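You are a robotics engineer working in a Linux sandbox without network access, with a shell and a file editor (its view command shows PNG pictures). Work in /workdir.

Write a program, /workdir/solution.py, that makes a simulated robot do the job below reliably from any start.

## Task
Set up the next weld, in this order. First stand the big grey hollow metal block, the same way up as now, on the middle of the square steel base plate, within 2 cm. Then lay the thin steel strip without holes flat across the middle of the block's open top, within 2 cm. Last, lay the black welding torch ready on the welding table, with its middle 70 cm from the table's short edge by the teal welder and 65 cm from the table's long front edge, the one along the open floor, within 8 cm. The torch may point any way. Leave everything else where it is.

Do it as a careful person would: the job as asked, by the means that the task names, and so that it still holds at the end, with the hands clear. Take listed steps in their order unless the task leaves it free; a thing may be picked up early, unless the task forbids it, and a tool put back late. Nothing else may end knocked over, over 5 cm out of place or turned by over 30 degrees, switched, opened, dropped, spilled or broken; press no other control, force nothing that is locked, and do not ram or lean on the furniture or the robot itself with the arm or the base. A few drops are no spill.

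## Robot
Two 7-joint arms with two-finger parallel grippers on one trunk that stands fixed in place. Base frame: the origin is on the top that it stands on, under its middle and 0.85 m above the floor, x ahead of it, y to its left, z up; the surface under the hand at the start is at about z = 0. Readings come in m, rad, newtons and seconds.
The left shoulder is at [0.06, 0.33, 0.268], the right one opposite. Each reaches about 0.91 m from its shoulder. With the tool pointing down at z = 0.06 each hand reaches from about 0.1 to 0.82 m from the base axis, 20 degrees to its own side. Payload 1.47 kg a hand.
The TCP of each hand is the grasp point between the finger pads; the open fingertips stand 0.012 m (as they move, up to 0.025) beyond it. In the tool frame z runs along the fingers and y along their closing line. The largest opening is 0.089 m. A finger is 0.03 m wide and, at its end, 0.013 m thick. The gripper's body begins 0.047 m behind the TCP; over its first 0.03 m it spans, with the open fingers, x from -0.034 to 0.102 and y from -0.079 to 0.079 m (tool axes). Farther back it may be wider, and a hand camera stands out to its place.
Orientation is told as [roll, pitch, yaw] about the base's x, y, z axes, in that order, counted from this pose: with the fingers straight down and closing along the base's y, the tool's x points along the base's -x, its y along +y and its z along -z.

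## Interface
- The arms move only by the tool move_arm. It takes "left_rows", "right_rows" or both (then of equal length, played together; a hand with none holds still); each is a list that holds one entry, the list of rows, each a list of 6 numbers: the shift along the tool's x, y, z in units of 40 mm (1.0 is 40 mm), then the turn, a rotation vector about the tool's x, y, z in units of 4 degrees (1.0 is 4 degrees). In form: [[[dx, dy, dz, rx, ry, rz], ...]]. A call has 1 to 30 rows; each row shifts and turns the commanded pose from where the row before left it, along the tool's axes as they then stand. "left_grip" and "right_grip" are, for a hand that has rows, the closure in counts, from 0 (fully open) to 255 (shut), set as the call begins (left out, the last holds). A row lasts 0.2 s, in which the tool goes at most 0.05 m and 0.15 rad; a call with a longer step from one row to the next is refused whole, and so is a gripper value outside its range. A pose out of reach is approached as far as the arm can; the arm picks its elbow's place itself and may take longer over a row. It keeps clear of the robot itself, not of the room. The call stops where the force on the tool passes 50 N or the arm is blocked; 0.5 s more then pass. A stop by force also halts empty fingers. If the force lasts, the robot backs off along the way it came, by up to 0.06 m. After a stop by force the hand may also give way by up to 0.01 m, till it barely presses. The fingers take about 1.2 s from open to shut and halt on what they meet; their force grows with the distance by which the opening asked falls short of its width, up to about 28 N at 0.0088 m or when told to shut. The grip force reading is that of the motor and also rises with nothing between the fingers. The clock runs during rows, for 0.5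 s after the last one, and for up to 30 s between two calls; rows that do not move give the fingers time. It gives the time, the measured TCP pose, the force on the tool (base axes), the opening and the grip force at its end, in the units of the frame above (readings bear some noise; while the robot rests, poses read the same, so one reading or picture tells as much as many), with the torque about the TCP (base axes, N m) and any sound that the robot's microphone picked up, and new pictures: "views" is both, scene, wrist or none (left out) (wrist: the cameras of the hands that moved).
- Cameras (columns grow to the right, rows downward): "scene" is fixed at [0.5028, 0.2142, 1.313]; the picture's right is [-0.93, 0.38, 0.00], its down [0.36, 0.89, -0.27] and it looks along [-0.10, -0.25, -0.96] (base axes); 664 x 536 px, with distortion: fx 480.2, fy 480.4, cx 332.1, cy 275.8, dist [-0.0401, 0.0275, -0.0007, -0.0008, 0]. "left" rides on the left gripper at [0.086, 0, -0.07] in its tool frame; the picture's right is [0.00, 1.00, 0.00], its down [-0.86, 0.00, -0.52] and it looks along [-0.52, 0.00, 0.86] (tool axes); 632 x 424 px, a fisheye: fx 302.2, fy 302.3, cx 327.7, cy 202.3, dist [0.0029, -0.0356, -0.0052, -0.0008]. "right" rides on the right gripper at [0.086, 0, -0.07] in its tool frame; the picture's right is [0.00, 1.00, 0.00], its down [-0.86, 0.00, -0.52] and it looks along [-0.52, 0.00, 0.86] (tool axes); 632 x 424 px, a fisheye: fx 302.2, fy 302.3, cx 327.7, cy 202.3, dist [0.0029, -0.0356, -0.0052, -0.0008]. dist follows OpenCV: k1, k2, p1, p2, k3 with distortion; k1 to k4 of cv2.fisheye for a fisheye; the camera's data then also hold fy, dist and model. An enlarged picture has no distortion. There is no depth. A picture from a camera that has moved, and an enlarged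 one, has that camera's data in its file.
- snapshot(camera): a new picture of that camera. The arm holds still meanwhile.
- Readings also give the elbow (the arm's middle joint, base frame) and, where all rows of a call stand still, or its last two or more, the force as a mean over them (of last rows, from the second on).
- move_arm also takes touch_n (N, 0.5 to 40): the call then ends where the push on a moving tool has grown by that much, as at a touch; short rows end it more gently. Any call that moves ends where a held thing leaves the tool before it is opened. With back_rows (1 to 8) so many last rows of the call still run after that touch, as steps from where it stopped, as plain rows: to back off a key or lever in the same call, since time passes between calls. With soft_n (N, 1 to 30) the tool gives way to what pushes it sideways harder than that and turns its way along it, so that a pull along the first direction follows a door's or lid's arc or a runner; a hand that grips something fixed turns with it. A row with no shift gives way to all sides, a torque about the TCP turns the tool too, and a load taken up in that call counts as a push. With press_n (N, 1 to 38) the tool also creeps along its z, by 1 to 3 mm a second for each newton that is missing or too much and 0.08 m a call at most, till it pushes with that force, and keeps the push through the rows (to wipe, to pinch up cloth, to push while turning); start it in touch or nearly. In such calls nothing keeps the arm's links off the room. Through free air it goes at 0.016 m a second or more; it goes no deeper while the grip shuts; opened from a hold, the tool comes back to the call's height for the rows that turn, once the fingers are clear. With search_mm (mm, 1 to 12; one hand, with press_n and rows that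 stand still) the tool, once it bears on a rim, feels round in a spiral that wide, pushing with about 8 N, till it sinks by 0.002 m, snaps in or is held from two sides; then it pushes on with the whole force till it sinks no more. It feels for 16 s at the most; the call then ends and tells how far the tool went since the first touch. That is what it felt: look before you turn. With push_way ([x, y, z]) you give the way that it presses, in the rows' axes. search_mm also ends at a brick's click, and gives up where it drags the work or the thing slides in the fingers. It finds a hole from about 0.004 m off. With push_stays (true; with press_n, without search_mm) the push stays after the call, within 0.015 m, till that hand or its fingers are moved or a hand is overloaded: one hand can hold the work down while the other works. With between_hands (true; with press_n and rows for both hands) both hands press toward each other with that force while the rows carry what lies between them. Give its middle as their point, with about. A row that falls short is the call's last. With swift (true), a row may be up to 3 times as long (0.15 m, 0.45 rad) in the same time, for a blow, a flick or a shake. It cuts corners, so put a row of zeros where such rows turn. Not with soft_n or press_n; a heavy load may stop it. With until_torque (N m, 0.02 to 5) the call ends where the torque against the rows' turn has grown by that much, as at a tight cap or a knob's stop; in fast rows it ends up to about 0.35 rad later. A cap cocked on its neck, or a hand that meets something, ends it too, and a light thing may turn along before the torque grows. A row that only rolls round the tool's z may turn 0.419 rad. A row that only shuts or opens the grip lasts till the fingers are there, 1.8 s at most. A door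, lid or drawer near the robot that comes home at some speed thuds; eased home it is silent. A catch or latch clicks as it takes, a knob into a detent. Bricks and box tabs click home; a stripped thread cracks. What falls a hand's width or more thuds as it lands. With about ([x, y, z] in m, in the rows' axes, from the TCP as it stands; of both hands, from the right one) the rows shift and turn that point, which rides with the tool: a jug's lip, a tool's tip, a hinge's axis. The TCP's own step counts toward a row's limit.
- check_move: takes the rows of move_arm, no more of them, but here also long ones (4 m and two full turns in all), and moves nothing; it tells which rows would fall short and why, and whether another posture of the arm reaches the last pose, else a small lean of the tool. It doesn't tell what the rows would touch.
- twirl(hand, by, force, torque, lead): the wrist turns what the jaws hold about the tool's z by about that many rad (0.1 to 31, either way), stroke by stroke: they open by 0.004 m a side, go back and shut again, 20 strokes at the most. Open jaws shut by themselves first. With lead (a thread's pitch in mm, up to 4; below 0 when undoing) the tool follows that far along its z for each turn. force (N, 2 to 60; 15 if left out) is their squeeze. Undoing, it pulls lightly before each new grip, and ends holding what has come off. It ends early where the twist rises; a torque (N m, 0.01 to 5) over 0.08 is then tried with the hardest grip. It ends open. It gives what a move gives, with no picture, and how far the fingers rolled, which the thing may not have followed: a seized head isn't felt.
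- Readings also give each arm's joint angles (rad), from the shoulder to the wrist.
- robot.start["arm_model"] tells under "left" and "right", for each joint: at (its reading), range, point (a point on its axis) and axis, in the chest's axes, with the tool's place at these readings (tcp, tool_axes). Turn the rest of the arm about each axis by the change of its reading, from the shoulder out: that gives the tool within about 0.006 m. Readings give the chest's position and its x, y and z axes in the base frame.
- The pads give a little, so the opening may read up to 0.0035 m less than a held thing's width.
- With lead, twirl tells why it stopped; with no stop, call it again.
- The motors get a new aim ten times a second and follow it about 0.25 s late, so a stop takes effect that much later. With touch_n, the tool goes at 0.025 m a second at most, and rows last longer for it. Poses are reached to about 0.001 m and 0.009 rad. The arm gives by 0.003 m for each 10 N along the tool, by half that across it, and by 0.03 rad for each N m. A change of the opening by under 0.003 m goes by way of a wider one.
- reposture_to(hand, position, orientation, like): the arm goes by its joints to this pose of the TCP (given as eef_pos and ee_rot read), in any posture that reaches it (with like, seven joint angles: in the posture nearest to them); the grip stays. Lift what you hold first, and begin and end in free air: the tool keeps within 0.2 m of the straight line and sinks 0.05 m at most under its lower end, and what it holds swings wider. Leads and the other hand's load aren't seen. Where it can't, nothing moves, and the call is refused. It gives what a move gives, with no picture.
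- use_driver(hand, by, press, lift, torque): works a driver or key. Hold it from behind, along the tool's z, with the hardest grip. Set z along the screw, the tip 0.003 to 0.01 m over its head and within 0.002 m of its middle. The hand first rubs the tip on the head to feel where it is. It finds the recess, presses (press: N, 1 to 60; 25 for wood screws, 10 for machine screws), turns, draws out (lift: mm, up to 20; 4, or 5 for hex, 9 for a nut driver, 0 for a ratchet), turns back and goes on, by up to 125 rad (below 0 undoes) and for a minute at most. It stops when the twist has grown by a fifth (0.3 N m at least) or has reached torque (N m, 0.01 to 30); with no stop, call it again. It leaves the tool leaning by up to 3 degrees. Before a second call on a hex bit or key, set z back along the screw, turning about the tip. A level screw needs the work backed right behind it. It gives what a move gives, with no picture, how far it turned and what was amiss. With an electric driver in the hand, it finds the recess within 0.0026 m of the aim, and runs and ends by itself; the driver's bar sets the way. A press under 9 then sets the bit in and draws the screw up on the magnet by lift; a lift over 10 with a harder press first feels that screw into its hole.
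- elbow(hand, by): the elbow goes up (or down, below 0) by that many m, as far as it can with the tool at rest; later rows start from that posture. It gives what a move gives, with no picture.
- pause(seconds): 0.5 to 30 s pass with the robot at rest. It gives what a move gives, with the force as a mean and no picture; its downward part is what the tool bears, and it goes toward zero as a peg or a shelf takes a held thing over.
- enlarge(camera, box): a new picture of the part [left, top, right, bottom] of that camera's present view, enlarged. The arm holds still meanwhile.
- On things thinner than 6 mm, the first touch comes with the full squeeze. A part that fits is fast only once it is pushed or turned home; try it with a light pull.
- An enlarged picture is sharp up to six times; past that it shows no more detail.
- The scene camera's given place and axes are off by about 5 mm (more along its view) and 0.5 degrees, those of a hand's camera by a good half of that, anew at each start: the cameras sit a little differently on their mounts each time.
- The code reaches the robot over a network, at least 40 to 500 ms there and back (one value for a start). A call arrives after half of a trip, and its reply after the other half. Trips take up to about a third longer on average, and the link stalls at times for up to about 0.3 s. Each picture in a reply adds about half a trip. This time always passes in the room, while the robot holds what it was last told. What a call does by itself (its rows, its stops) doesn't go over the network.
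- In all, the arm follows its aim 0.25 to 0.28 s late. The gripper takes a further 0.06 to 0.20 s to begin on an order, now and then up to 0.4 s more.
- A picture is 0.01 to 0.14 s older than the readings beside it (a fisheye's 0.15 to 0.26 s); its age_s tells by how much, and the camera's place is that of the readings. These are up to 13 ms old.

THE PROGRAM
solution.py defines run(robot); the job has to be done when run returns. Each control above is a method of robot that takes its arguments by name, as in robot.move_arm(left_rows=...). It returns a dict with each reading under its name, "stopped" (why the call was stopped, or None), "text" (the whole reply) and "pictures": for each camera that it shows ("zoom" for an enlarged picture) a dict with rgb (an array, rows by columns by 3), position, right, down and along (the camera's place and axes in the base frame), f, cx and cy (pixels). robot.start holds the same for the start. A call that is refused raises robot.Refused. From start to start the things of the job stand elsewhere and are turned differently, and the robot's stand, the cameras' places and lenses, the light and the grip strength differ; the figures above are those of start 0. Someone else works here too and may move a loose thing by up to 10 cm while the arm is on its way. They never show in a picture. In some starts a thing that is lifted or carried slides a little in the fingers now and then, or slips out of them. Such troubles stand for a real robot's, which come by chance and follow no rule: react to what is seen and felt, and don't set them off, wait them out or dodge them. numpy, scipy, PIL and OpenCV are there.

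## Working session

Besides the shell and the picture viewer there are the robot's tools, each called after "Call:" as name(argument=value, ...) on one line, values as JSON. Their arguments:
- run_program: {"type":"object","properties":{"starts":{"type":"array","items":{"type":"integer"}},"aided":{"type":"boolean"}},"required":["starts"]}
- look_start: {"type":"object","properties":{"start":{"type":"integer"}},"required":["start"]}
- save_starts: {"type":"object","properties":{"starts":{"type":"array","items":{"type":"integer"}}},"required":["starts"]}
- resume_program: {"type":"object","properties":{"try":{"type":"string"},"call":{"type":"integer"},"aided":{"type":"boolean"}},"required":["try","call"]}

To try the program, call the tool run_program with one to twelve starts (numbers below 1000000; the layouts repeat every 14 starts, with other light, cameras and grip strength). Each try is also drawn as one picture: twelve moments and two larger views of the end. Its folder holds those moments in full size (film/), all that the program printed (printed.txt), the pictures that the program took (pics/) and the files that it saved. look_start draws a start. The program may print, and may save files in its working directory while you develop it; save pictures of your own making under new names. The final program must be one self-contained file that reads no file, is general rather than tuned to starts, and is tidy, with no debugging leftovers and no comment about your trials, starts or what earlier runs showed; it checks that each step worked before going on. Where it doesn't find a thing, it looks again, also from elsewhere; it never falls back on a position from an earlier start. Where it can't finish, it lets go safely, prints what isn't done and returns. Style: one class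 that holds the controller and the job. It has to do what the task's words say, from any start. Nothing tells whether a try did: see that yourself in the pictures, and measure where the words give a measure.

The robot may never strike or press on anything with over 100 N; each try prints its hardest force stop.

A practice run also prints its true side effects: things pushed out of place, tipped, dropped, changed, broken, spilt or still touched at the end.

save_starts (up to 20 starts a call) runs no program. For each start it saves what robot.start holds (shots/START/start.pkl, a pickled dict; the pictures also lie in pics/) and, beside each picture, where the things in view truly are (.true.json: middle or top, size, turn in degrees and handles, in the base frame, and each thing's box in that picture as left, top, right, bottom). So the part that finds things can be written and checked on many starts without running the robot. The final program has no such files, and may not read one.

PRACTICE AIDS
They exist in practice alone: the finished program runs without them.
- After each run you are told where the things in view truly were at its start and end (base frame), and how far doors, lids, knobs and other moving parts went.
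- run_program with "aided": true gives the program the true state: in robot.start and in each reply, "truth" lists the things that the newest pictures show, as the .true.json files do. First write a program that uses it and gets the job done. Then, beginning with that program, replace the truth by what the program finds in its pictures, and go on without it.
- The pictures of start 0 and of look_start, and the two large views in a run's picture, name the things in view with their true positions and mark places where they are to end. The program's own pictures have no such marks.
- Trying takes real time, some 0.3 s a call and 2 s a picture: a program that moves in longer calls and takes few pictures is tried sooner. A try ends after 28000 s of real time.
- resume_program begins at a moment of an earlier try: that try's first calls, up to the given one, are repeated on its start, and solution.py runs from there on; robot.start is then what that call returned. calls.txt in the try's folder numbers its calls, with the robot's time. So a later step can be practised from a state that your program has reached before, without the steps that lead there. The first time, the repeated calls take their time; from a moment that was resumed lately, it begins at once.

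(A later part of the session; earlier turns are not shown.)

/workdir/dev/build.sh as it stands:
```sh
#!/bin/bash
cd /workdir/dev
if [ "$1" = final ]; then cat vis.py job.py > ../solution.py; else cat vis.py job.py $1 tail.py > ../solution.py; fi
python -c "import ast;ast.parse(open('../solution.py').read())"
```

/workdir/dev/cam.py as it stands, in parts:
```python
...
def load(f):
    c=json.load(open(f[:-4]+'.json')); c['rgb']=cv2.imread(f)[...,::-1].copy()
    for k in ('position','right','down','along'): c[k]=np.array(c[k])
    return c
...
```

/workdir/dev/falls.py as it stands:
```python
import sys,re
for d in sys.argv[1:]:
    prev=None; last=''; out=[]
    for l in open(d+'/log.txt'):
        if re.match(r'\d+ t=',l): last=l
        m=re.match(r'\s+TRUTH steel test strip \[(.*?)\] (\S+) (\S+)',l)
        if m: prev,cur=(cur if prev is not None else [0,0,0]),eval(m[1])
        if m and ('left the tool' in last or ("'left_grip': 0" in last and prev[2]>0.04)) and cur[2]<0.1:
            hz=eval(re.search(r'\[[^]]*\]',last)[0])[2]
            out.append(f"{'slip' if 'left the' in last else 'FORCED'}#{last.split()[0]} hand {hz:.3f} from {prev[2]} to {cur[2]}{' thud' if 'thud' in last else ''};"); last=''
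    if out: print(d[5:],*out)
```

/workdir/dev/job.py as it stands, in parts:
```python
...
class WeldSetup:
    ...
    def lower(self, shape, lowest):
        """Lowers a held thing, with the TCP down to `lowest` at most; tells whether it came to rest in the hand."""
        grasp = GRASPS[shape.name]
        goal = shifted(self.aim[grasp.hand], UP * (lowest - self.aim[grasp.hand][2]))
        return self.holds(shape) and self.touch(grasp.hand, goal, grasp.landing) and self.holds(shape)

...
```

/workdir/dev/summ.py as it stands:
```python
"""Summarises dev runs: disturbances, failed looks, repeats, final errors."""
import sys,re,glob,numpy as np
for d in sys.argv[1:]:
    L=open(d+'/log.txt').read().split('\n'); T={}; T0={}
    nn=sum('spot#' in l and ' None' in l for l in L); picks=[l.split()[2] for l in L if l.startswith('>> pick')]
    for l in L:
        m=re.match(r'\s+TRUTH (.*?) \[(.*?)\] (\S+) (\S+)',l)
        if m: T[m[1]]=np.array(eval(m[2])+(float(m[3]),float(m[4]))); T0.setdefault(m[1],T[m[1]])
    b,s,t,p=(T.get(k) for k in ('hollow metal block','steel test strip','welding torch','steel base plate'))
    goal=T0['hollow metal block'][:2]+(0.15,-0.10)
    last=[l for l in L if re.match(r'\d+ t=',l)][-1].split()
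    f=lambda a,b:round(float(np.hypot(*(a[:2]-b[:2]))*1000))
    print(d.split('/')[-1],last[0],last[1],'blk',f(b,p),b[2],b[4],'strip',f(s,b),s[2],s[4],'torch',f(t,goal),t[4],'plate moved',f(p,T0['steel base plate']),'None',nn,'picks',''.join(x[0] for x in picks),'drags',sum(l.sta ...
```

```bash
cd /workdir; ls runs/022_start200/pics | head; cat runs/022_start200/pics/$(ls runs/022_start200/pics | grep json | head -1) | head -c 1200; echo
python - <<'E'
import numpy as np
R={200:((.544,.342),(.547,.342),(.546,.342),(.556,-.039),(.52,-.34)),
201:((.544,.292),(.545,.291),(.548,.292),(.55,-.089),(.52,-.39)),
202:((.544,.392),(.544,.391),(.544,.391),(.555,-.002),(.52,-.29)),
203:((.594,.392),(.597,.392),(.593,.39),(.605,.009),(.57,-.29)),
204:((.544,.292),(.546,.291),(.546,.291),(.551,-.091),(.52,-.39)),
205:((.544,.392),(.546,.393),(.549,.392),(.548,.009),(.52,-.29)),
206:((.544,.342),(.546,.342),(.548,.342),(.551,-.04),(.52,-.34)),
207:((.544,.342),(.546,.34),(.546,.338),(.556,-.04),(.52,-.34)),
208:((.544,.342),(.544,.343),(.543,.343),(.543,-.039),(.52,-.34)),
209:((.544,.342),(.544,.343),(.545,.344),(.546,-.042),(.52,-.34))}
for k,v in R.items():
    p,b,s,t,g=map(np.array,v); g=g+(0,.32)
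    print(k,*[round(1000*np.linalg.norm(x),1) for x in (b-p,s-b,t-g)])
E
```

```text
000_left.json
000_left.png
000_right.json
000_right.png
000_scene.json
000_scene.png
005_left.json
005_left.png
008_left.json
008_left.png
{"position": [0.3534, 0.304, 0.3107], "right": [0.0005, 1.0, 0.0013], "down": [0.8553, -0.0011, 0.5181], "along": [0.5181, 0.0008, -0.8553], "f": 302.2, "cx": 327.7, "cy": 202.3, "fy": 302.3, "dist": [0.0029, -0.0356, -0.0052, -0.0008], "model": "fisheye", "age_s": 0.212}
200 3.0 1.0 40.7
201 1.4 3.2 35.5
202 1.0 0.0 47.4
203 3.0 4.5 40.8
204 2.2 0.0 37.4
205 2.2 3.2 35.0
206 2.0 2.0 36.9
207 2.8 2.0 41.2
208 1.0 1.0 29.8
209 1.0 1.4 34.1
```

View /workdir/runs/022_start204/film.png

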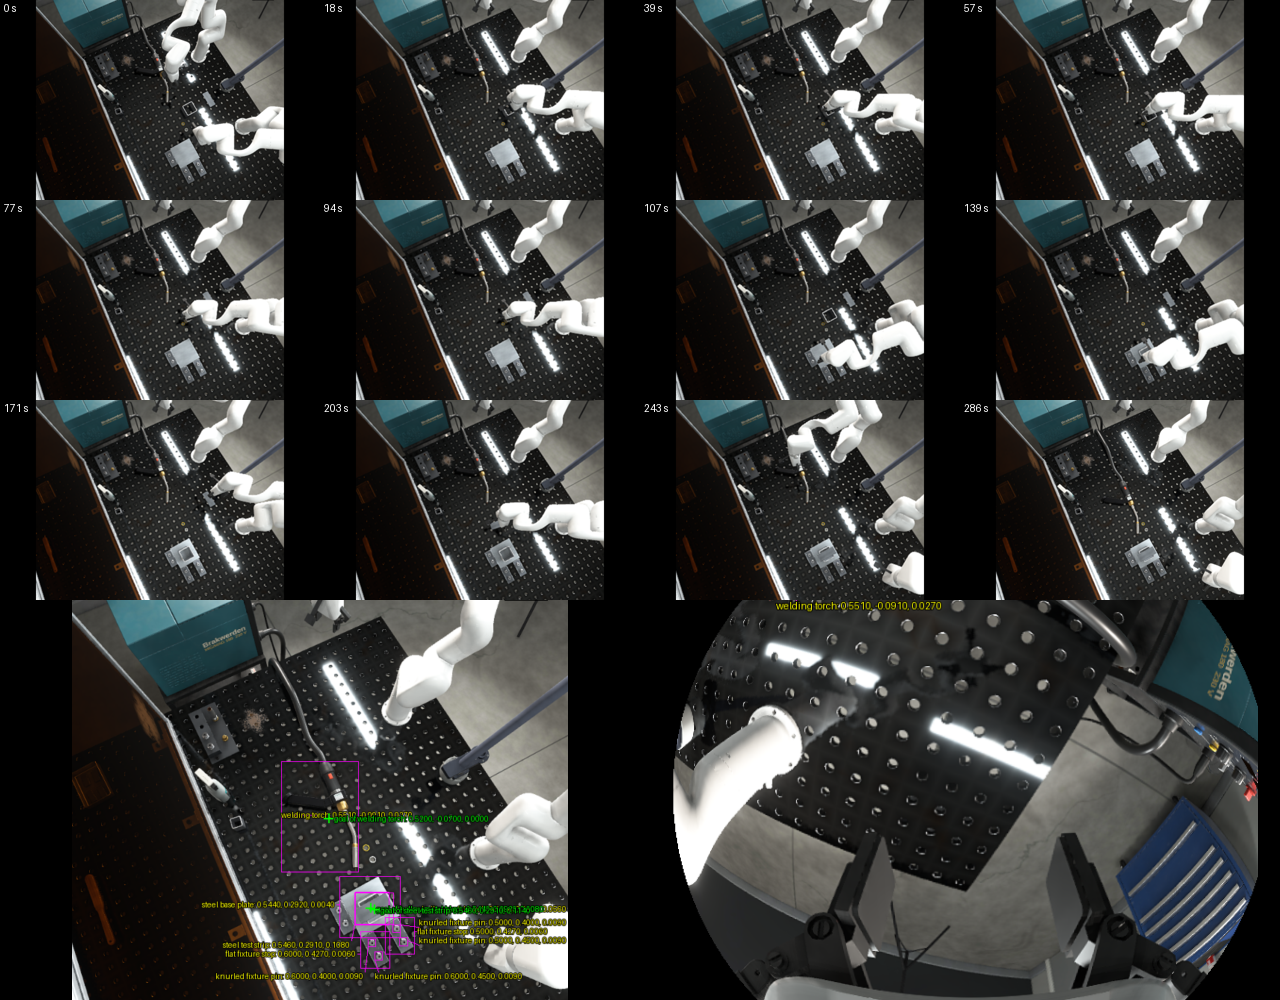

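```bash
cd /workdir; python - <<'E'
import json,glob,re,os
for d in sorted(glob.glob('runs/022_start*')):
    calls=[l.split() for l in open(d+'/calls.txt') if re.match(r'\d+ ',l)]
    snaps=[i for i,c in enumerate(calls) if c[3]=='snapshot']
    js=[f for f in sorted(glob.glob(d+'/pics/*.json')) if not os.path.basename(f).startswith('000') and 'true' not in f]
    out=[]
    assert len(js)==len(snaps),(d,len(js),len(snaps))
    for k,(i,f) in enumerate(zip(snaps,js)):
        j=json.load(open(f)); p=j['position']
        nxt=snaps[k+1] if k+1<len(snaps) else len(calls)
        kinds=[c[3] for c in calls[i+1:nxt]]
        if len(kinds)>=5:
            tcp=[p[a]+0.086*(0.856*j['down'][a]+0.517*j['along'][a])+0.07*(-0.517*j['down'][a]+0.856*j['along'][a]) for a in range(3)]
            what='drag' if 'reposture_to' in kinds else 'torch' if 'right' in f else 'strip' if tcp[2]<0.08 else 'block' if tcp[2]<0.152 else 'other'
            out.append(f"{what}@{float(calls[i][1]):.0f}s({tcp[0]:.2f},{tcp[1]:.2f},{tcp[2]:.3f})x{len(kinds)}[{os.path.basename(f)[:3]}]")
    print(d[-3:],*out,sep='\n    ')
E
```

```text
200
    block@57s(0.42,-0.01,0.142)x8[041]
    drag@107s(0.24,0.20,0.084)x8[065]
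    strip@133s(0.28,0.16,0.052)x9[080]
    torch@194s(0.45,-0.31,0.101)x8[119]
201
    block@39s(0.37,0.03,0.142)x8[029]
    strip@84s(0.17,0.14,0.049)x9[053]
    torch@142s(0.44,-0.36,0.099)x8[093]
202
    block@40s(0.37,0.13,0.142)x8[029]
    strip@84s(0.29,0.37,0.053)x9[053]
    torch@143s(0.45,-0.26,0.100)x8[093]
203
    block@44s(0.42,0.13,0.141)x8[032]
    block@80s(0.58,0.37,0.149)x8[051]
    strip@115s(0.32,0.45,0.052)x9[074]
    torch@177s(0.50,-0.26,0.101)x8[114]
204
    block@40s(0.37,0.03,0.141)x8[029]
    block@66s(0.39,0.07,0.142)x7[048]
    block@89s(0.40,0.07,0.142)x8[066]
    block@112s(0.40,0.07,0.140)x8[084]
    block@144s(0.54,0.29,0.150)x8[101]
    strip@177s(0.18,0.03,0.050)x8[122]
    strip@205s(0.48,0.08,0.049)x9[138]
    torch@261s(0.45,-0.36,0.101)x8[175]
205
    block@41s(0.37,0.13,0.143)x8[029]
    strip@86s(0.20,0.09,0.050)x9[052]
    torch@146s(0.44,-0.26,0.099)x8[093]
206
    block@42s(0.37,0.08,0.141)x8[030]
    drag@92s(0.24,0.33,0.083)x8[054]
    drag@128s(0.24,0.40,0.078)x8[073]
    strip@158s(0.30,0.43,0.050)x9[089]
    torch@221s(0.45,-0.31,0.099)x8[128]
207
    block@53s(0.32,0.10,0.142)x8[043]
    block@80s(0.38,0.16,0.142)x8[062]
    drag@120s(0.26,0.36,0.086)x8[085]
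    strip@146s(0.34,0.37,0.050)x8[100]
    strip@180s(0.43,0.19,0.050)x7[123]
    strip@206s(0.42,0.19,0.050)x9[139]
    drag@248s(0.54,0.23,0.093)x8[161]
    drag@287s(0.54,0.22,0.087)x8[180]
    drag@327s(0.55,0.19,0.085)x8[198]
    drag@368s(0.55,0.22,0.076)x8[216]
    strip@404s(0.55,0.15,0.051)x7[233]
    strip@430s(0.55,0.16,0.050)x9[248]
    torch@482s(0.45,-0.31,0.098)x8[283]
208
    block@38s(0.37,0.08,0.142)x8[029]
    drag@83s(0.29,0.26,0.086)x8[053]
    strip@112s(0.36,0.25,0.054)x9[071]
    torch@168s(0.45,-0.31,0.099)x8[110]
209
    block@42s(0.37,0.08,0.142)x8[029]
    drag@91s(0.29,0.24,0.083)x8[053]
    strip@118s(0.32,0.23,0.051)x9[069]
    torch@181s(0.45,-0.31,0.101)x8[109]
```

```bash
cd /workdir; dev/build.sh; wc -l solution.py
```

```text
873 solution.py
```

Call:
run_program(starts=[203,204,207], aided=true)

```text
start 203: the program ran to its end; ended at 224 s after 110 calls; force stops 0; side effects: none; picture: runs/023_start203/film.png
truly, at the start (base frame, m): hollow metal block middle [0.42, 0.13, 0.048], turned -90.0 degrees; base plate top top [0.594, 0.392, 0.008], turned -90.0 degrees; steel test strip middle [0.323, 0.451, 0.003], turned -90.0 degrees; welding torch middle [0.549, -0.233, 0.027], turned -30.0 degrees; welding table tool side top [0.57, -0.29, 0.0], turned -90.0 degrees; gas nozzle middle [0.513, -0.028, 0.027], turned -30.0 degrees; torch trigger middle [0.439, -0.335, 0.053], slid to -0.0 (shut 0.0, open 0.003); steel base plate middle [0.594, 0.392, 0.004], turned -90.0 degrees; anti-spatter spray bottle trigger middle [0.885, -0.211, 0.18], turned to -0.0 degrees (shut 0.0, open 20.0); knurled fixture pin middle [0.55, 0.5, 0.009], turned -19.0 degrees; small square tube middle [0.885,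 -0.1, 0.03], turned -99.0 degrees
truly, at the end (base frame, m): hollow metal block middle [0.593, 0.393, 0.056], turned -89.0 degrees; base plate top top [0.594, 0.392, 0.008], turned -90.0 degrees; steel test strip middle [0.594, 0.391, 0.108], turned 0.0 degrees; welding torch middle [0.606, 0.009, 0.027], turned -25.0 degrees; welding table tool side top [0.57, -0.29, 0.0], turned -90.0 degrees; knurled fixture pin middle [0.55, 0.5, 0.009], turned -19.0 degrees; knurled fixture pin middle [0.55, 0.55, 0.009], turned -90.0 degrees; flat fixture stop middle [0.55, 0.528, 0.006], turned -90.0 degrees; steel base plate middle [0.594, 0.392, 0.004], turned -90.0 degrees; voltage dial middle [0.438, -0.915, 0.075], turned to 80.0 degrees (shut 0.0, open 240.0); knurled fixture pin middle [0.65, 0.5, 0.009], turned 18.0 degrees; knurled fixture pin middle [0.65, 0.55, 0.009], turned -53.0 degrees; flat fixture stop middle [0.65, 0.528, 0.006], turned -90.0 degrees
truly, parts that move: torch trigger slides from 0 (shut) to 3 (open) mm: -0 at the start, -0 to -0 on the way, -0 at the end; anti-spatter spray bottle trigger turns from 0 (shut) to 20 (open) degrees: -0 at the start, -0 to -0 on the way, -0 at the end; voltage dial turns from 0 (shut) to 240 (open) degrees: 80 at the start, 80 to 80 on the way, 80 at the end
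Done: stand the block on the base plate.
Done: lay the strip across the block.
Done: lay the torch ready.

start 204: the program ran to its end; ended at 286 s after 145 calls; force stops 0; side effects: none; picture: runs/023_start204/film.png
truly, at the start (base frame, m): hollow metal block middle [0.37, 0.03, 0.048], turned -90.0 degrees; base plate top top [0.544, 0.292, 0.008], turned -90.0 degrees; steel test strip middle [0.178, 0.027, 0.003], turned -90.0 degrees; welding torch middle [0.499, -0.333, 0.027], turned -30.0 degrees; welding table tool side top [0.52, -0.39, 0.0], turned -90.0 degrees; gas nozzle middle [0.463, -0.128, 0.027], turned -30.0 degrees; steel base plate middle [0.544, 0.292, 0.004], turned -90.0 degrees; knurled fixture pin middle [0.5, 0.4, 0.009], turned -19.0 degrees; knurled fixture pin middle [0.65, 0.25, 0.009], turned 55.0 degrees; knurled fixture pin middle [0.65, 0.3, 0.009], turned -16.0 degrees; flat fixture stop middle [0.65, 0.277, 0.006], turned -90.0 degrees; flat fixture stop middle [0.5, 0.427, 0.006], turned -90.0 degrees; torch trigger middle [0.389, -0.435, 0.053], slid to -0.0 (shut 0.0, open 0.003); knurled fixture pin middle [0.6, 0.4, 0.009], turned 18.0 degrees; knurled fixture pin middle [0.5, 0.45, 0.009], turned -90.0 degrees; flat fixture stop middle [0.6, 0.427, 0.006], turned -90.0 degrees
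truly, at the end (base frame, m): hollow metal block middle [0.546, 0.292, 0.056], turned -90.0 degrees; base plate top top [0.544, 0.292, 0.008], turned -90.0 degrees; steel test strip middle [0.546, 0.292, 0.108], turned -180.0 degrees; welding torch middle [0.554, -0.094, 0.027], turned -28.0 degrees; welding table tool side top [0.52, -0.39, 0.0], turned -90.0 degrees; knurled fixture pin middle [0.5, 0.45, 0.009], turned -90.0 degrees; flat fixture stop middle [0.5, 0.427, 0.006], turned -90.0 degrees; knurled fixture pin middle [0.5, 0.4, 0.009], turned -19.0 degrees; knurled fixture pin middle [0.6, 0.45, 0.009], turned -53.0 degrees; flat fixture stop middle [0.6, 0.427, 0.006], turned -90.0 degrees; knurled fixture pin middle [0.6, 0.4, 0.009], turned 18.0 degrees; steel base plate middle [0.544, 0.292, 0.004], turned -90.0 degrees
truly, parts that move: torch trigger slides from 0 (shut) to 3 (open) mm: -0 at the start, -0 to -0 on the way, -0 at the end; anti-spatter spray bottle trigger turns from 0 (shut) to 20 (open) degrees: -0 at the start, -0 to -0 on the way, -0 at the end
Done: stand the block on the base plate.
Done: lay the strip across the block.
Done: lay the torch ready.

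start 207: the program ran to its end; ended at 214 s after 112 calls; force stops 0; side effects: none; picture: runs/023_start207/film.png
truly, at the start (base frame, m): hollow metal block middle [0.37, 0.08, 0.048], turned -90.0 degrees; base plate top top [0.544, 0.342, 0.008], turned -90.0 degrees; steel test strip middle [0.224, 0.355, 0.003], turned -90.0 degrees; welding torch middle [0.499, -0.283, 0.027], turned -30.0 degrees; welding table tool side top [0.52, -0.34, 0.0], turned -90.0 degrees; gas nozzle middle [0.463, -0.078, 0.027], turned -30.0 degrees; steel base plate middle [0.544, 0.342, 0.004], turned -90.0 degrees; knurled fixture pin middle [0.5, 0.45, 0.009], turned -19.0 degrees; torch trigger middle [0.389, -0.385, 0.053], slid to -0.0 (shut 0.0, open 0.003); knurled fixture pin middle [0.65, 0.3, 0.009], turned 55.0 degrees; flat fixture stop middle [0.5, 0.478, 0.006], turned -90.0 degrees; knurled fixture pin middle [0.65, 0.35, 0.009], turned -16.0 degrees; flat fixture stop middle [0.65, 0.328, 0.006], turned -90.0 degrees; knurled fixture pin middle [0.5, 0.5, 0.009], turned -90.0 degrees; knurled fixture pin middle [0.6, 0.45, 0.009], turned 18.0 degrees; flat fixture stop middle [0.6, 0.478, 0.006], turned -90.0 degrees
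truly, at the end (base frame, m): hollow metal block middle [0.546, 0.343, 0.056], turned -90.0 degrees; base plate top top [0.544, 0.342, 0.008], turned -90.0 degrees; steel test strip middle [0.547, 0.343, 0.108], turned 0.0 degrees; welding torch middle [0.557, -0.043, 0.027], turned -27.0 degrees; welding table tool side top [0.52, -0.34, 0.0], turned -90.0 degrees; knurled fixture pin middle [0.5, 0.5, 0.009], turned -90.0 degrees; knurled fixture pin middle [0.5, 0.45, 0.009], turned -19.0 degrees; flat fixture stop middle [0.5, 0.478, 0.006], turned -90.0 degrees; knurled fixture pin middle [0.6, 0.5, 0.009], turned -53.0 degrees; knurled fixture pin middle [0.6, 0.45, 0.009], turned 18.0 degrees; steel base plate middle [0.544, 0.342, 0.004], turned -90.0 degrees; flat fixture stop middle [0.6, 0.478, 0.006], turned -90.0 degrees; voltage dial middle [0.388, -0.965, 0.075], turned to 80.0 degrees (shut 0.0, open 240.0)
truly, parts that move: torch trigger slides from 0 (shut) to 3 (open) mm: -0 at the start, -0 to -0 on the way, -0 at the end; voltage dial turns from 0 (shut) to 240 (open) degrees: 80 at the start, 80 to 80 on the way, 80 at the end; anti-spatter spray bottle trigger turns from 0 (shut) to 20 (open) degrees: -0 at the start, -0 to -0 on the way, -0 at the end
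Done: stand the block on the base plate.
Done: lay the strip across the block.
Done: lay the torch ready.
```

```bash
cd /workdir; dev/build.sh final; cmp solution.py dev/final_v1.py && echo final restored; python dev/summ.py runs/023_start*; python dev/falls.py runs/023_start*; for d in runs/023_start*; do echo == $d; grep -n "left the tool\|thud\|>> pick\|>> drag\|'touch_n': 3}.*TOUCH" $d/log.txt | sed -E "s/ T \[[^]]*\]//; s/ q \[[^]]*\]//" | cut -c1-200; done
```

```text
final restored
023_start203 110 t=223.5 blk 1 0.056 0.0 strip 2 0.108 0.0 torch 42 90.0 plate moved 0 None 2 picks bsst drags 0 3
023_start204 145 t=285.6 blk 2 0.056 0.0 strip 0 0.108 0.0 torch 42 90.0 plate moved 0 None 1 picks bsssssst drags 0 3
023_start207 112 t=214.1 blk 2 0.056 0.0 strip 1 0.108 0.0 torch 44 90.0 plate moved 0 None 0 picks bbst drags 1 3
023_start203 slip#58 hand 0.073 from 0.003 to 0.003;
023_start204 slip#46 hand 0.071 from 0.055 to 0.003; slip#67 hand 0.073 from 0.053 to 0.003; slip#80 hand 0.073 from 0.003 to 0.003; slip#92 hand 0.073 from 0.053 to 0.003;
== runs/023_start203
44:>> pick block
72:>> pick strip
76:55 t=119.0 l 9 {'touch_n': 3} [0.3262, 0.4501, 0.0198] [-0.1  0.1 90. ] F [1.0, 0.1, 0.8] w 0.066 row 9: TOUCH
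80:58 t=124.8 l 5  [0.3249, 0.4503, 0.0731] [ 0.2 -0.4 90.1] F [-0.16, 0.05, 0.08] w 0.0 row 5: the held thing left the tool
88:>> pick strip
92:66 t=138.4 l 9 {'touch_n': 3} [0.3277, 0.4533, 0.0199] [ 0.1  0.  89.7] F [-0.6, 0.5, 1.2] w 0.0664 row 9: TOUCH
102:72 t=153.8 l 9 {'touch_n': 3} [0.5931, 0.3913, 0.1275] [  -0.1    0.1 -179.6] F [-0.4, -0.6, -1.8] w 0.0498 row 8: TOUCH
135:>> pick torch
== runs/023_start204
29:>> pick block
58:>> pick strip
62:42 t=88.0 l 9 {'touch_n': 3} [0.1792, 0.0281, 0.0196] [ 0.   0.  90.1] F [0.0, 0.0, 2.3] w 0.0656 row 9: TOUCH
68:46 t=97.0 l 27  [0.4598, 0.1055, 0.0707] [   0.3   -0.3 -179.4] F [0.1, 0.6, -0.1] w 0.0 row 17: the held thing left the tool
78:>> pick strip
88:>> pick strip
92:63 t=133.3 l 9 {'touch_n': 3} [0.3095, 0.0294, 0.0198] [-0.1  0.2 -9.2] F [-0.6, -0.4, 1.3] w 0.0658 row 9: TOUCH
98:67 t=140.7 l 30  [0.3713, 0.0434, 0.073] [-0.1 -0.1 40. ] F [-0.3, 0.2, -0.7] w 0.0001 row 10: the held thing left the tool
108:>> pick strip
112:77 t=159.7 l 9 {'touch_n': 3} [0.3371, 0.0346, 0.0196] [ 0.2  0.  13.3] F [-0.3, 0.3, 0.6] w 0.0663 row 9: TOUCH
115:80 t=165.0 l 5  [0.3378, 0.0343, 0.0728] [-0.2 -0.1 13.3] F [-0.06, -0.2, 0.36] w 0.0 row 5: the held thing left the tool
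123:>> pick strip
127:88 t=177.7 l 9 {'touch_n': 3} [0.3361, 0.0377, 0.0198] [ 0.   0.  17.6] F [-0.3, -0.9, -0.2] w 0.0657 row 9: TOUCH
133:92 t=185.6 l 30  [0.4154, 0.0556, 0.0727] [ 0.3  0.  78.6] F [0.0, 0.4, 0.4] w 0.0 row 12: the held thing left the tool
143:>> pick strip
147:102 t=204.2 l 9 {'touch_n': 3} [0.3777, 0.0484, 0.0198] [ 0.  0. 55.] F [0.6, -0.2, 1.0] w 0.0666 row 9: TOUCH
155:107 t=217.8 l 9 {'touch_n': 3} [0.5454, 0.2917, 0.1275] [   0.2    0.  -179.7] F [0.6, -0.5, -2.4] w 0.0502 row 7: TOUCH
187:>> pick torch
== runs/023_start207
29:>> pick block
39:27 t=46.4 l 16 {'touch_n': 3} [0.3792, 0.089, 0.0964] [ 0.1 -0.2 90.2] F [-0.1, -0.6, 0.0] w 0.0823 row 1: TOUCH
52:>> pick block
81:>> drag_strip Obstacle(point=array([0.06, 0.33]), near=0.143, room=0.28) {'from_behind': False}
86:58 t=111.8 l 18 {'touch_n': 3} [0.2313, 0.3546, 0.0311] [28.2  0.  98.6] F [0.1, 0.1, 1.5] w 0.0 row 16: TOUCH
96:>> pick strip
100:69 t=137.2 l 10 {'touch_n': 3} [0.3379, 0.3737, 0.02] [ 0.  -0.3 90.4] F [-0.1, -0.2, 1.6] w 0.0659 row 10: TOUCH
109:74 t=150.2 l 9 {'touch_n': 3} [0.5454, 0.3427, 0.1277] [   0.     0.  -179.6] F [-0.3, 0.1, -2.1] w 0.0499 row 7: TOUCH
142:>> pick torch
```

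Call:
run_program(starts=[210,211,212,213])

```text
start 210: the program ran to its end; ended at 212 s after 113 calls; force stops 0; side effects: none; picture: runs/024_start210/film.png
truly, at the start (base frame, m): hollow metal block middle [0.42, 0.03, 0.048], turned -90.0 degrees; base plate top top [0.594, 0.292, 0.008], turned -90.0 degrees; steel test strip middle [0.203, 0.144, 0.003], turned -90.0 degrees; welding torch middle [0.549, -0.333, 0.027], turned -30.0 degrees; welding table tool side top [0.57, -0.39, 0.0], turned -90.0 degrees; steel base plate middle [0.594, 0.292, 0.004], turned -90.0 degrees; gas nozzle middle [0.513, -0.128, 0.027], turned -30.0 degrees; knurled fixture pin middle [0.55, 0.4, 0.009], turned -19.0 degrees; flat fixture stop middle [0.55, 0.427, 0.006], turned -90.0 degrees; knurled fixture pin middle [0.7, 0.25, 0.009], turned 55.0 degrees; knurled fixture pin middle [0.55, 0.45, 0.009], turned -90.0 degrees; flat fixture stop middle [0.7, 0.277, 0.006], turned -90.0 degrees; knurled fixture pin middle [0.7, 0.3, 0.009], turned -16.0 degrees; knurled fixture pin middle [0.65, 0.4, 0.009], turned 18.0 degrees; torch trigger middle [0.439, -0.435, 0.053], slid to -0.0 (shut 0.0, open 0.003); flat fixture stop middle [0.65, 0.427, 0.006], turned -90.0 degrees
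truly, at the end (base frame, m): hollow metal block middle [0.594, 0.292, 0.056], turned -90.0 degrees; base plate top top [0.594, 0.292, 0.008], turned -90.0 degrees; steel test strip middle [0.596, 0.293, 0.108], turned 0.0 degrees; welding torch middle [0.604, -0.089, 0.027], turned -26.0 degrees; welding table tool side top [0.57, -0.39, 0.0], turned -90.0 degrees; knurled fixture pin middle [0.55, 0.45, 0.009], turned -90.0 degrees; flat fixture stop middle [0.55, 0.427, 0.006], turned -90.0 degrees; knurled fixture pin middle [0.55, 0.4, 0.009], turned -19.0 degrees; knurled fixture pin middle [0.65, 0.45, 0.009], turned -53.0 degrees; flat fixture stop middle [0.65, 0.427, 0.006], turned -90.0 degrees; knurled fixture pin middle [0.65, 0.4, 0.009], turned 18.0 degrees
truly, parts that move: torch trigger slides from 0 (shut) to 3 (open) mm: -0 at the start, -0 to -0 on the way, -0 at the end; anti-spatter spray bottle trigger turns from 0 (shut) to 20 (open) degrees: -0 at the start, -0 to -0 on the way, -0 at the end
Done: stand the block on the base plate.
Done: lay the strip across the block.
Done: lay the torch ready.

start 211: the program ran to its end; ended at 188 s after 96 calls; force stops 0; side effects: none; picture: runs/024_start211/film.png
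truly, at the start (base frame, m): hollow metal block middle [0.37, 0.08, 0.048], turned -90.0 degrees; base plate top top [0.544, 0.342, 0.008], turned -90.0 degrees; steel test strip middle [0.29, 0.35, 0.003], turned -90.0 degrees; welding torch middle [0.499, -0.283, 0.027], turned -30.0 degrees; welding table tool side top [0.52, -0.34, 0.0], turned -90.0 degrees; gas nozzle middle [0.463, -0.078, 0.027], turned -30.0 degrees; torch trigger middle [0.389, -0.385, 0.053], slid to -0.0 (shut 0.0, open 0.003); steel base plate middle [0.544, 0.342, 0.004], turned -90.0 degrees; knurled fixture pin middle [0.5, 0.45, 0.009], turned -19.0 degrees; flat fixture stop middle [0.5, 0.477, 0.006], turned -90.0 degrees; knurled fixture pin middle [0.5, 0.5, 0.009], turned -90.0 degrees; knurled fixture pin middle [0.65, 0.3, 0.009], turned 55.0 degrees; anti-spatter spray bottle trigger middle [0.834, -0.261, 0.18], turned to -0.0 degrees (shut 0.0, open 20.0); knurled fixture pin middle [0.65, 0.35, 0.009], turned -16.0 degrees; flat fixture stop middle [0.65, 0.327, 0.006], turned -90.0 degrees; knurled fixture pin middle [0.6, 0.45, 0.009], turned 18.0 degrees
truly, at the end (base frame, m): hollow metal block middle [0.545, 0.343, 0.056], turned -90.0 degrees; base plate top top [0.544, 0.342, 0.008], turned -90.0 degrees; steel test strip middle [0.547, 0.341, 0.108], turned 0.0 degrees; welding torch middle [0.555, -0.044, 0.027], turned -27.0 degrees; welding table tool side top [0.52, -0.34, 0.0], turned -90.0 degrees; knurled fixture pin middle [0.5, 0.5, 0.009], turned -90.0 degrees; knurled fixture pin middle [0.5, 0.45, 0.009], turned -19.0 degrees; flat fixture stop middle [0.5, 0.477, 0.006], turned -90.0 degrees; knurled fixture pin middle [0.6, 0.5, 0.009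], turned -53.0 degrees; knurled fixture pin middle [0.6, 0.45, 0.009], turned 18.0 degrees; steel base plate middle [0.544, 0.342, 0.004], turned -90.0 degrees; flat fixture stop middle [0.6, 0.477, 0.006], turned -90.0 degrees; voltage dial middle [0.388, -0.965, 0.075], turned to 80.0 degrees (shut 0.0, open 240.0)
truly, parts that move: torch trigger slides from 0 (shut) to 3 (open) mm: -0 at the start, -0 to -0 on the way, -0 at the end; anti-spatter spray bottle trigger turns from 0 (shut) to 20 (open) degrees: -0 at the start, -0 to -0 on the way, -0 at the end; voltage dial turns from 0 (shut) to 240 (open) degrees: 80 at the start, 80 to 80 on the way, 80 at the end
Done: stand the block on the base plate.
Done: lay the strip across the block.
Done: lay the torch ready.

start 212: the program ran to its end; ended at 179 s after 92 calls; force stops 0; side effects: none; picture: runs/024_start212/film.png
truly, at the start (base frame, m): hollow metal block middle [0.42, 0.03, 0.048], turned -90.0 degrees; base plate top top [0.594, 0.292, 0.008], turned -90.0 degrees; steel test strip middle [0.215, 0.105, 0.003], turned -90.0 degrees; welding torch middle [0.549, -0.333, 0.027], turned -30.0 degrees; welding table tool side top [0.57, -0.39, 0.0], turned -90.0 degrees; gas nozzle middle [0.513, -0.128, 0.027], turned -30.0 degrees; torch trigger middle [0.439, -0.435, 0.053], slid to -0.0 (shut 0.0, open 0.003); steel base plate middle [0.594, 0.292, 0.004], turned -90.0 degrees; knurled fixture pin middle [0.55, 0.4, 0.009], turned -19.0 degrees; flat fixture stop middle [0.55, 0.427, 0.006], turned -90.0 degrees; knurled fixture pin middle [0.55, 0.45, 0.009], turned -90.0 degrees; knurled fixture pin middle [0.7, 0.25, 0.009], turned 55.0 degrees; knurled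 fixture pin middle [0.7, 0.3, 0.009], turned -16.0 degrees; flat fixture stop middle [0.7, 0.277, 0.006], turned -90.0 degrees; knurled fixture pin middle [0.65, 0.4, 0.009], turned 18.0 degrees; flat fixture stop middle [0.65, 0.427, 0.006], turned -90.0 degrees
truly, at the end (base frame, m): hollow metal block middle [0.596, 0.292, 0.056], turned -90.0 degrees; base plate top top [0.594, 0.292, 0.008], turned -90.0 degrees; steel test strip middle [0.596, 0.291, 0.108], turned 0.0 degrees; welding torch middle [0.602, -0.096, 0.027], turned -27.0 degrees; welding table tool side top [0.57, -0.39, 0.0], turned -90.0 degrees; knurled fixture pin middle [0.55, 0.45, 0.009], turned -90.0 degrees; flat fixture stop middle [0.55, 0.427, 0.006], turned -90.0 degrees; knurled fixture pin middle [0.55, 0.4, 0.009], turned -19.0 degrees; knurled fixture pin middle [0.65, 0.45, 0.009], turned -53.0 degrees; flat fixture stop middle [0.65, 0.427, 0.006], turned -90.0 degrees; knurled fixture pin middle [0.65, 0.4, 0.009], turned 18.0 degrees
truly, parts that move: torch trigger slides from 0 (shut) to 3 (open) mm: -0 at the start, -0 to -0 on the way, -0 at the end; anti-spatter spray bottle trigger turns from 0 (shut) to 20 (open) degrees: -0 at the start, -0 to -0 on the way, -0 at the end
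Done: stand the block on the base plate.
Done: lay the strip across the block.
Done: lay the torch ready.

start 213: the program ran to its end; ended at 299 s after 157 calls; force stops 0; side effects: none; picture: runs/024_start213/film.png
truly, at the start (base frame, m): hollow metal block middle [0.37, 0.08, 0.048], turned -90.0 degrees; base plate top top [0.544, 0.342, 0.008], turned -90.0 degrees; steel test strip middle [0.26, 0.078, 0.003], turned -90.0 degrees; welding torch middle [0.499, -0.283, 0.027], turned -30.0 degrees; welding table tool side top [0.52, -0.34, 0.0], turned -90.0 degrees; steel base plate middle [0.544, 0.342, 0.004], turned -90.0 degrees; knurled fixture pin middle [0.5, 0.45, 0.009], turned -19.0 degrees; gas nozzle middle [0.463, -0.078, 0.027], turned -30.0 degrees; flat fixture stop middle [0.5, 0.478, 0.006], turned -90.0 degrees; knurled fixture pin middle [0.65, 0.3, 0.009], turned 55.0 degrees; knurled fixture pin middle [0.65, 0.35, 0.009], turned -16.0 degrees; flat fixture stop middle [0.65, 0.328, 0.006], turned -90.0 degrees; knurled fixture pin middle [0.5, 0.5, 0.009], turned -90.0 degrees; knurled fixture pin middle [0.6, 0.45, 0.009], turned 18.0 degrees; flat fixture stop middle [0.6, 0.478, 0.006], turned -90.0 degrees; knurled fixture pin middle [0.6, 0.5, 0.009], turned -53.0 degrees
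truly, at the end (base frame, m): hollow metal block middle [0.546, 0.342, 0.056], turned -90.0 degrees; base plate top top [0.544, 0.342, 0.008], turned -90.0 degrees; steel test strip middle [0.545, 0.341, 0.108], turned -1.0 degrees; welding torch middle [0.546, -0.041, 0.027], turned -27.0 degrees; welding table tool side top [0.52, -0.34, 0.0], turned -90.0 degrees; knurled fixture pin middle [0.5, 0.5, 0.009], turned -90.0 degrees; knurled fixture pin middle [0.5, 0.45, 0.009], turned -19.0 degrees; flat fixture stop middle [0.5, 0.478, 0.006], turned -90.0 degrees; knurled fixture pin middle [0.6, 0.5, 0.009], turned -53.0 degrees; knurled fixture pin middle [0.6, 0.45, 0.009], turned 18.0 degrees; steel base plate middle [0.544, 0.342, 0.004], turned -90.0 degrees; flat fixture stop middle [0.6, 0.478, 0.006], turned -90.0 degrees
truly, parts that move: torch trigger slides from 0 (shut) to 3 (open) mm: -0 at the start, -0 to -0 on the way, -0 at the end; voltage dial turns from 0 (shut) to 240 (open) degrees: 80 at the start, 80 to 80 on the way, 80 at the end; anti-spatter spray bottle trigger turns from 0 (shut) to 20 (open) degrees: -0 at the start, -0 to -0 on the way, -0 at the end
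Done: stand the block on the base plate.
Done: lay the strip across the block.
Done: lay the torch ready.
```

```bash
cd /workdir; cat > dev/grasps.py <<'E'
import json,glob,re,os,sys
for d in sys.argv[1:]:
    calls=[l.split() for l in open(d+'/calls.txt') if re.match(r'\d+ ',l)]
    snaps=[i for i,c in enumerate(calls) if c[3]=='snapshot']
    js=[f for f in sorted(glob.glob(d+'/pics/*.json')) if not os.path.basename(f).startswith('000') and 'true' not in f]
    out=[]
    for k,(i,f) in enumerate(zip(snaps,js)):
        j=json.load(open(f)); p=j['position']
        nxt=snaps[k+1] if k+1<len(snaps) else len(calls)
        kinds=[c[3] for c in calls[i+1:nxt]]
        if len(kinds)>=5:
            tcp=[p[a]+0.086*(0.856*j['down'][a]+0.517*j['along'][a])+0.07*(-0.517*j['down'][a]+0.856*j['along'][a]) for a in range(3)]
            what='drag' if 'reposture_to' in kinds else 'torch' if 'right' in f else 'strip' if tcp[2]<0.08 else 'block' if tcp[2]<0.152 else 'other'
            out.append(f"{what}({tcp[0]:.2f},{tcp[1]:.2f}) "+' '.join(f"{c[0]}:{c[1]}" for c in calls[i:nxt]))
    print(d[-3:],*out,sep='\n    ')
E
python dev/grasps.py runs/024_start* runs/022_start20[347]
```

```text
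210
    block(0.42,0.03) 23:38.0 24:42.9 25:44.6 26:46.0 27:59.3 28:61.7 29:62.9 30:64.9 31:66.3
    strip(0.20,0.14) 41:80.9 42:84.2 43:85.4 44:87.3 45:88.9 46:91.4 47:93.3 48:95.3 49:97.9
    strip(0.27,0.14) 55:105.8 56:109.0 57:110.2 58:112.2 59:113.8 60:115.9 61:117.7 62:119.7 63:121.9
    strip(0.29,0.14) 69:131.9 70:135.0 71:136.2 72:138.2 73:139.8 74:144.8 75:146.9 76:148.1 77:149.8 78:151.2
    torch(0.49,-0.36) 102:187.9 103:192.1 104:193.7 105:195.1 106:198.9 107:200.8 108:202.6 109:204.8 110:206.1
211
    block(0.32,0.13) 34:56.3 35:61.4 36:63.8 37:65.2 38:78.3 39:80.8 40:81.9 41:84.0 42:85.5
    strip(0.29,0.35) 52:102.4 53:106.2 54:107.5 55:109.5 56:111.2 57:117.7 58:119.9 59:121.2 60:122.9 61:124.4
    torch(0.45,-0.31) 85:162.6 86:166.9 87:168.8 88:170.3 89:174.0 90:176.2 91:178.2 92:180.5 93:181.8
212
    block(0.42,0.03) 23:39.9 24:44.9 25:46.9 26:48.4 27:61.6 28:63.8 29:65.1 30:67.1 31:68.6
    strip(0.19,0.04) 48:95.7 49:99.1 50:100.4 51:102.4 52:104.0 53:110.1 54:112.3 55:113.6 56:115.2 57:116.7
    torch(0.50,-0.36) 81:154.6 82:158.8 83:160.2 84:161.7 85:165.3 86:167.4 87:169.9 88:172.1 89:173.4
213
    block(0.37,0.08) 23:37.9 24:42.8 25:44.5 26:45.9 27:52.2 28:54.5 29:55.7 30:57.7 31:59.1
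    block(0.44,0.19) 38:66.6 39:71.5 40:73.5 41:74.9 42:82.8 43:85.2 44:86.4 45:88.4 46:89.8
    strip(0.26,0.08) 56:105.1 57:108.9 58:110.1 59:112.0 60:113.6 61:117.6 62:119.4 63:121.2 64:125.2
    strip(0.47,0.12) 70:135.4 71:138.7 72:139.9 73:141.8 74:143.4 75:145.7 76:147.5 77:149.1 78:150.9
    strip(0.55,0.20) 85:163.8 86:167.2 87:168.4 88:170.1 89:171.5 90:173.3 91:175.3 92:176.5
    strip(0.54,0.20) 99:191.3 100:194.7 101:195.9 102:197.8 103:199.5 104:201.3 105:203.3 106:204.6
    strip(0.54,0.20) 113:219.4 114:223.0 115:224.2 116:226.1 117:227.7 118:230.5 119:232.7 120:233.9 121:235.5 122:236.9
    torch(0.45,-0.31) 146:274.3 147:278.5 148:280.6 149:282.0 150:285.6 151:287.7 152:290.1 153:292.4 154:293.6
203
    block(0.42,0.13) 25:44.4 26:49.5 27:51.5 28:53.1 29:65.6 30:67.7 31:69.0 32:71.1 33:72.7
    block(0.58,0.37) 40:80.3 41:85.3 42:87.2 43:88.7 44:90.5 45:92.5 46:94.2 47:96.1 48:97.7
    strip(0.32,0.45) 58:115.1 59:118.4 60:119.7 61:121.8 62:123.5 63:130.0 64:132.4 65:133.7 66:135.4 67:137.0
    torch(0.50,-0.26) 91:176.8 92:181.1 93:182.9 94:184.4 95:188.1 96:190.4 97:192.3 98:194.7 99:196.0
204
    block(0.37,0.03) 23:39.5 24:44.5 25:46.6 26:48.1 27:50.7 28:52.0 29:53.2 30:55.1 31:56.6
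    block(0.39,0.07) 38:65.6 39:70.6 40:72.7 41:74.1 42:75.2 43:76.4 44:78.3 45:79.8
    block(0.40,0.07) 52:88.6 53:93.6 54:95.4 55:97.0 56:98.1 57:99.2 58:100.2 59:102.1 60:103.6
    block(0.40,0.07) 67:112.1 68:117.0 69:119.0 70:120.5 71:132.1 72:134.3 73:135.6 74:137.6 75:139.1
    block(0.54,0.29) 81:144.0 82:149.4 83:151.3 84:152.8 85:153.7 86:156.0 87:157.3 88:159.3 89:160.8
    strip(0.18,0.03) 99:176.6 100:179.8 101:181.1 102:183.1 103:184.8 104:189.1 105:190.9 106:193.2 107:197.3
    strip(0.48,0.08) 112:205.4 113:208.6 114:209.8 115:211.8 116:213.5 117:216.4 118:218.7 119:219.9 120:221.6 121:223.0
    torch(0.45,-0.36) 145:260.6 146:264.8 147:266.5 148:268.0 149:271.6 150:273.9 151:276.3 152:278.6 153:279.9
207
    block(0.32,0.10) 34:53.1 35:58.0 36:59.9 37:61.2 38:65.7 39:66.8 40:68.8 41:70.5 42:71.9
    block(0.38,0.16) 49:79.6 50:84.5 51:86.1 52:87.5 53:97.7 54:100.0 55:100.9 56:102.9 57:104.3
    drag(0.26,0.36) 67:119.9 68:122.7 69:126.8 70:131.2 71:132.6 72:134.9 73:136.4 74:138.3 75:141.1
    strip(0.34,0.37) 79:146.0 80:149.1 81:150.2 82:152.1 83:153.7 84:157.9 85:159.7 86:161.6 87:165.6
    strip(0.43,0.19) 98:180.2 99:183.2 100:184.4 101:186.3 102:188.7 103:190.4 104:192.4 105:193.6
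    strip(0.42,0.19) 112:206.0 113:209.2 114:210.3 115:212.2 116:213.8 117:220.5 118:222.5 119:224.3 120:225.7 121:227.0
    drag(0.54,0.23) 131:247.8 132:251.2 133:255.2 134:259.5 135:260.9 136:263.3 137:265.8 138:267.8 139:271.8
    drag(0.54,0.22) 147:287.4 148:291.2 149:295.1 150:299.3 151:300.6 152:303.0 153:305.6 154:307.6 155:311.6
    drag(0.55,0.19) 163:327.4 164:331.5 165:335.4 166:338.6 167:339.9 168:342.3 169:344.9 170:346.9 171:350.9
    drag(0.55,0.22) 179:367.5 180:370.9 181:374.7 182:377.9 183:379.2 184:381.6 185:384.2 186:386.2 187:390.2
    strip(0.55,0.15) 194:404.1 195:407.0 196:408.2 197:410.1 198:412.3 199:414.1 200:416.1 201:417.2
    strip(0.55,0.16) 208:430.4 209:433.6 210:434.8 211:436.7 212:438.2 213:440.8 214:442.9 215:444.1 216:445.6 217:447.0
    torch(0.45,-0.31) 241:482.1 242:486.2 243:487.8 244:489.2 245:492.9 246:494.9 247:496.8 248:498.9 249:500.1
```

```bash
cd /workdir; cat > solution.py <<'E'
def run(robot):
    s = robot.start
    print("stopped:", s.get("stopped"), "| width", s.get("left_gripper_width"), "| force", s.get("left_contact_force"), "| pos", s.get("left_eef_pos"))
    print([l for l in s.get("text", "").split("\n") if "sound" in l.lower() or "thud" in l.lower()])
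E
```

```text
(no output)
```

Call:
resume_program(try="022_start203", call=29)

```text
start 203: the program ran to its end; ended at 65 s after 0 calls; force stops 0; side effects: block is still touched; picture: runs/025_start203/film.png
truly, at the start (base frame, m): hollow metal block middle [0.42, 0.13, 0.048], turned -90.0 degrees; base plate top top [0.594, 0.392, 0.008], turned -90.0 degrees; steel test strip middle [0.323, 0.451, 0.003], turned -90.0 degrees; welding torch middle [0.549, -0.233, 0.027], turned -30.0 degrees; welding table tool side top [0.57, -0.29, 0.0], turned -90.0 degrees; gas nozzle middle [0.513, -0.028, 0.027], turned -30.0 degrees; torch trigger middle [0.439, -0.335, 0.053], slid to -0.0 (shut 0.0, open 0.003); steel base plate middle [0.594, 0.392, 0.004], turned -90.0 degrees; anti-spatter spray bottle trigger middle [0.885, -0.211, 0.18], turned to -0.0 degrees (shut 0.0, open 20.0); knurled fixture pin middle [0.55, 0.5, 0.009], turned -19.0 degrees; small square tube middle [0.885, -0.1, 0.03], turned -99.0 degrees
truly, at the end (base frame, m): hollow metal block middle [0.575, 0.368, 0.076], turned -90.0 degrees; base plate top top [0.594, 0.392, 0.008], turned -90.0 degrees; steel test strip middle [0.323, 0.451, 0.003], turned -90.0 degrees; welding torch middle [0.549, -0.233, 0.027], turned -30.0 degrees; welding table tool side top [0.57, -0.29, 0.0], turned -90.0 degrees; steel base plate middle [0.594, 0.392, 0.004], turned -90.0 degrees; knurled fixture pin middle [0.7, 0.35, 0.009], turned 55.0 degrees; knurled fixture pin middle [0.7, 0.4, 0.009], turned -16.0 degrees; flat fixture stop middle [0.7, 0.378, 0.006], turned -90.0 degrees; knurled fixture pin middle [0.55, 0.5, 0.009], turned -19.0 degrees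; knurled fixture pin middle [0.65, 0.5, 0.009], turned 18.0 degrees; flat fixture stop middle [0.55, 0.528, 0.006], turned -90.0 degrees; flat fixture stop middle [0.65, 0.528, 0.006], turned -90.0 degrees; knurled fixture pin middle [0.55, 0.55, 0.009], turned -90.0 degrees; knurled fixture pin middle [0.65, 0.55, 0.009], turned -53.0 degrees; gas nozzle middle [0.513, -0.028, 0.027], turned -30.0 degrees
truly, parts that move: torch trigger slides from 0 (shut) to 3 (open) mm: -0 at the start, -0 to -0 on the way, -0 at the end; anti-spatter spray bottle trigger turns from 0 (shut) to 20 (open) degrees: -0 at the start, -0 to -0 on the way, -0 at the end; voltage dial turns from 0 (shut) to 240 (open) degrees: 80 at the start, 80 to 80 on the way, 80 at the end
stopped: stopped in row 15 (left hand): the force on the tool changed by as much as was asked; the commanded pose now lies on the row's line, as far along as the tool got | width 0.0799 | force [0.0, 0.8, -8.9] | pos [0.5748, 0.3663, 0.0945]
[]
```

Call:
resume_program(try="022_start204", call=104)

```text
start 204: the program ran to its end; ended at 189 s after 0 calls; force stops 0; side effects: strip is still touched; strip doesn't lie flat; picture: runs/026_start204/film.png
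truly, at the start (base frame, m): hollow metal block middle [0.37, 0.03, 0.048], turned -90.0 degrees; base plate top top [0.544, 0.292, 0.008], turned -90.0 degrees; steel test strip middle [0.178, 0.027, 0.003], turned -90.0 degrees; welding torch middle [0.499, -0.333, 0.027], turned -30.0 degrees; welding table tool side top [0.52, -0.39, 0.0], turned -90.0 degrees; gas nozzle middle [0.463, -0.128, 0.027], turned -30.0 degrees; steel base plate middle [0.544, 0.292, 0.004], turned -90.0 degrees; knurled fixture pin middle [0.5, 0.4, 0.009], turned -19.0 degrees; knurled fixture pin middle [0.65, 0.25, 0.009], turned 55.0 degrees; knurled fixture pin middle [0.65, 0.3, 0.009], turned -16.0 degrees; flat fixture stop middle [0.65, 0.277, 0.006], turned -90.0 degrees; flat fixture stop middle [0.5, 0.427, 0.006], turned -90.0 degrees; torch trigger middle [0.389, -0.435, 0.053], slid to -0.0 (shut 0.0, open 0.003); knurled fixture pin middle [0.6, 0.4, 0.009], turned 18.0 degrees; knurled fixture pin middle [0.5, 0.45, 0.009], turned -90.0 degrees; flat fixture stop middle [0.6, 0.427, 0.006], turned -90.0 degrees
truly, at the end (base frame, m): hollow metal block middle [0.543, 0.283, 0.056], turned -90.0 degrees; base plate top top [0.544, 0.292, 0.008], turned -90.0 degrees; steel test strip middle [0.536, 0.286, 0.122], turned 1.0 degrees; welding torch middle [0.499, -0.333, 0.027], turned -30.0 degrees; welding table tool side top [0.52, -0.39, 0.0], turned -90.0 degrees; steel base plate middle [0.544, 0.292, 0.004], turned -90.0 degrees; knurled fixture pin middle [0.65, 0.3, 0.009], turned -16.0 degrees; knurled fixture pin middle [0.65, 0.25, 0.009], turned 55.0 degrees; flat fixture stop middle [0.65, 0.277, 0.006], turned -90.0 degrees; knurled fixture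 pin middle [0.5, 0.4, 0.009], turned -19.0 degrees; knurled fixture pin middle [0.6, 0.4, 0.009], turned 18.0 degrees; flat fixture stop middle [0.5, 0.427, 0.006], turned -90.0 degrees; flat fixture stop middle [0.6, 0.427, 0.006], turned -90.0 degrees; knurled fixture pin middle [0.5, 0.45, 0.009], turned -90.0 degrees; knurled fixture pin middle [0.6, 0.45, 0.009], turned -53.0 degrees; torch trigger middle [0.389, -0.435, 0.053], slid to -0.0 (shut 0.0, open 0.003)
truly, parts that move: torch trigger slides from 0 (shut) to 3 (open) mm: -0 at the start, -0 to -0 on the way, -0 at the end
stopped: None | width 0.0501 | force [-0.4, 0.3, -2.6] | pos [0.5414, 0.2855, 0.1494]
[]
```

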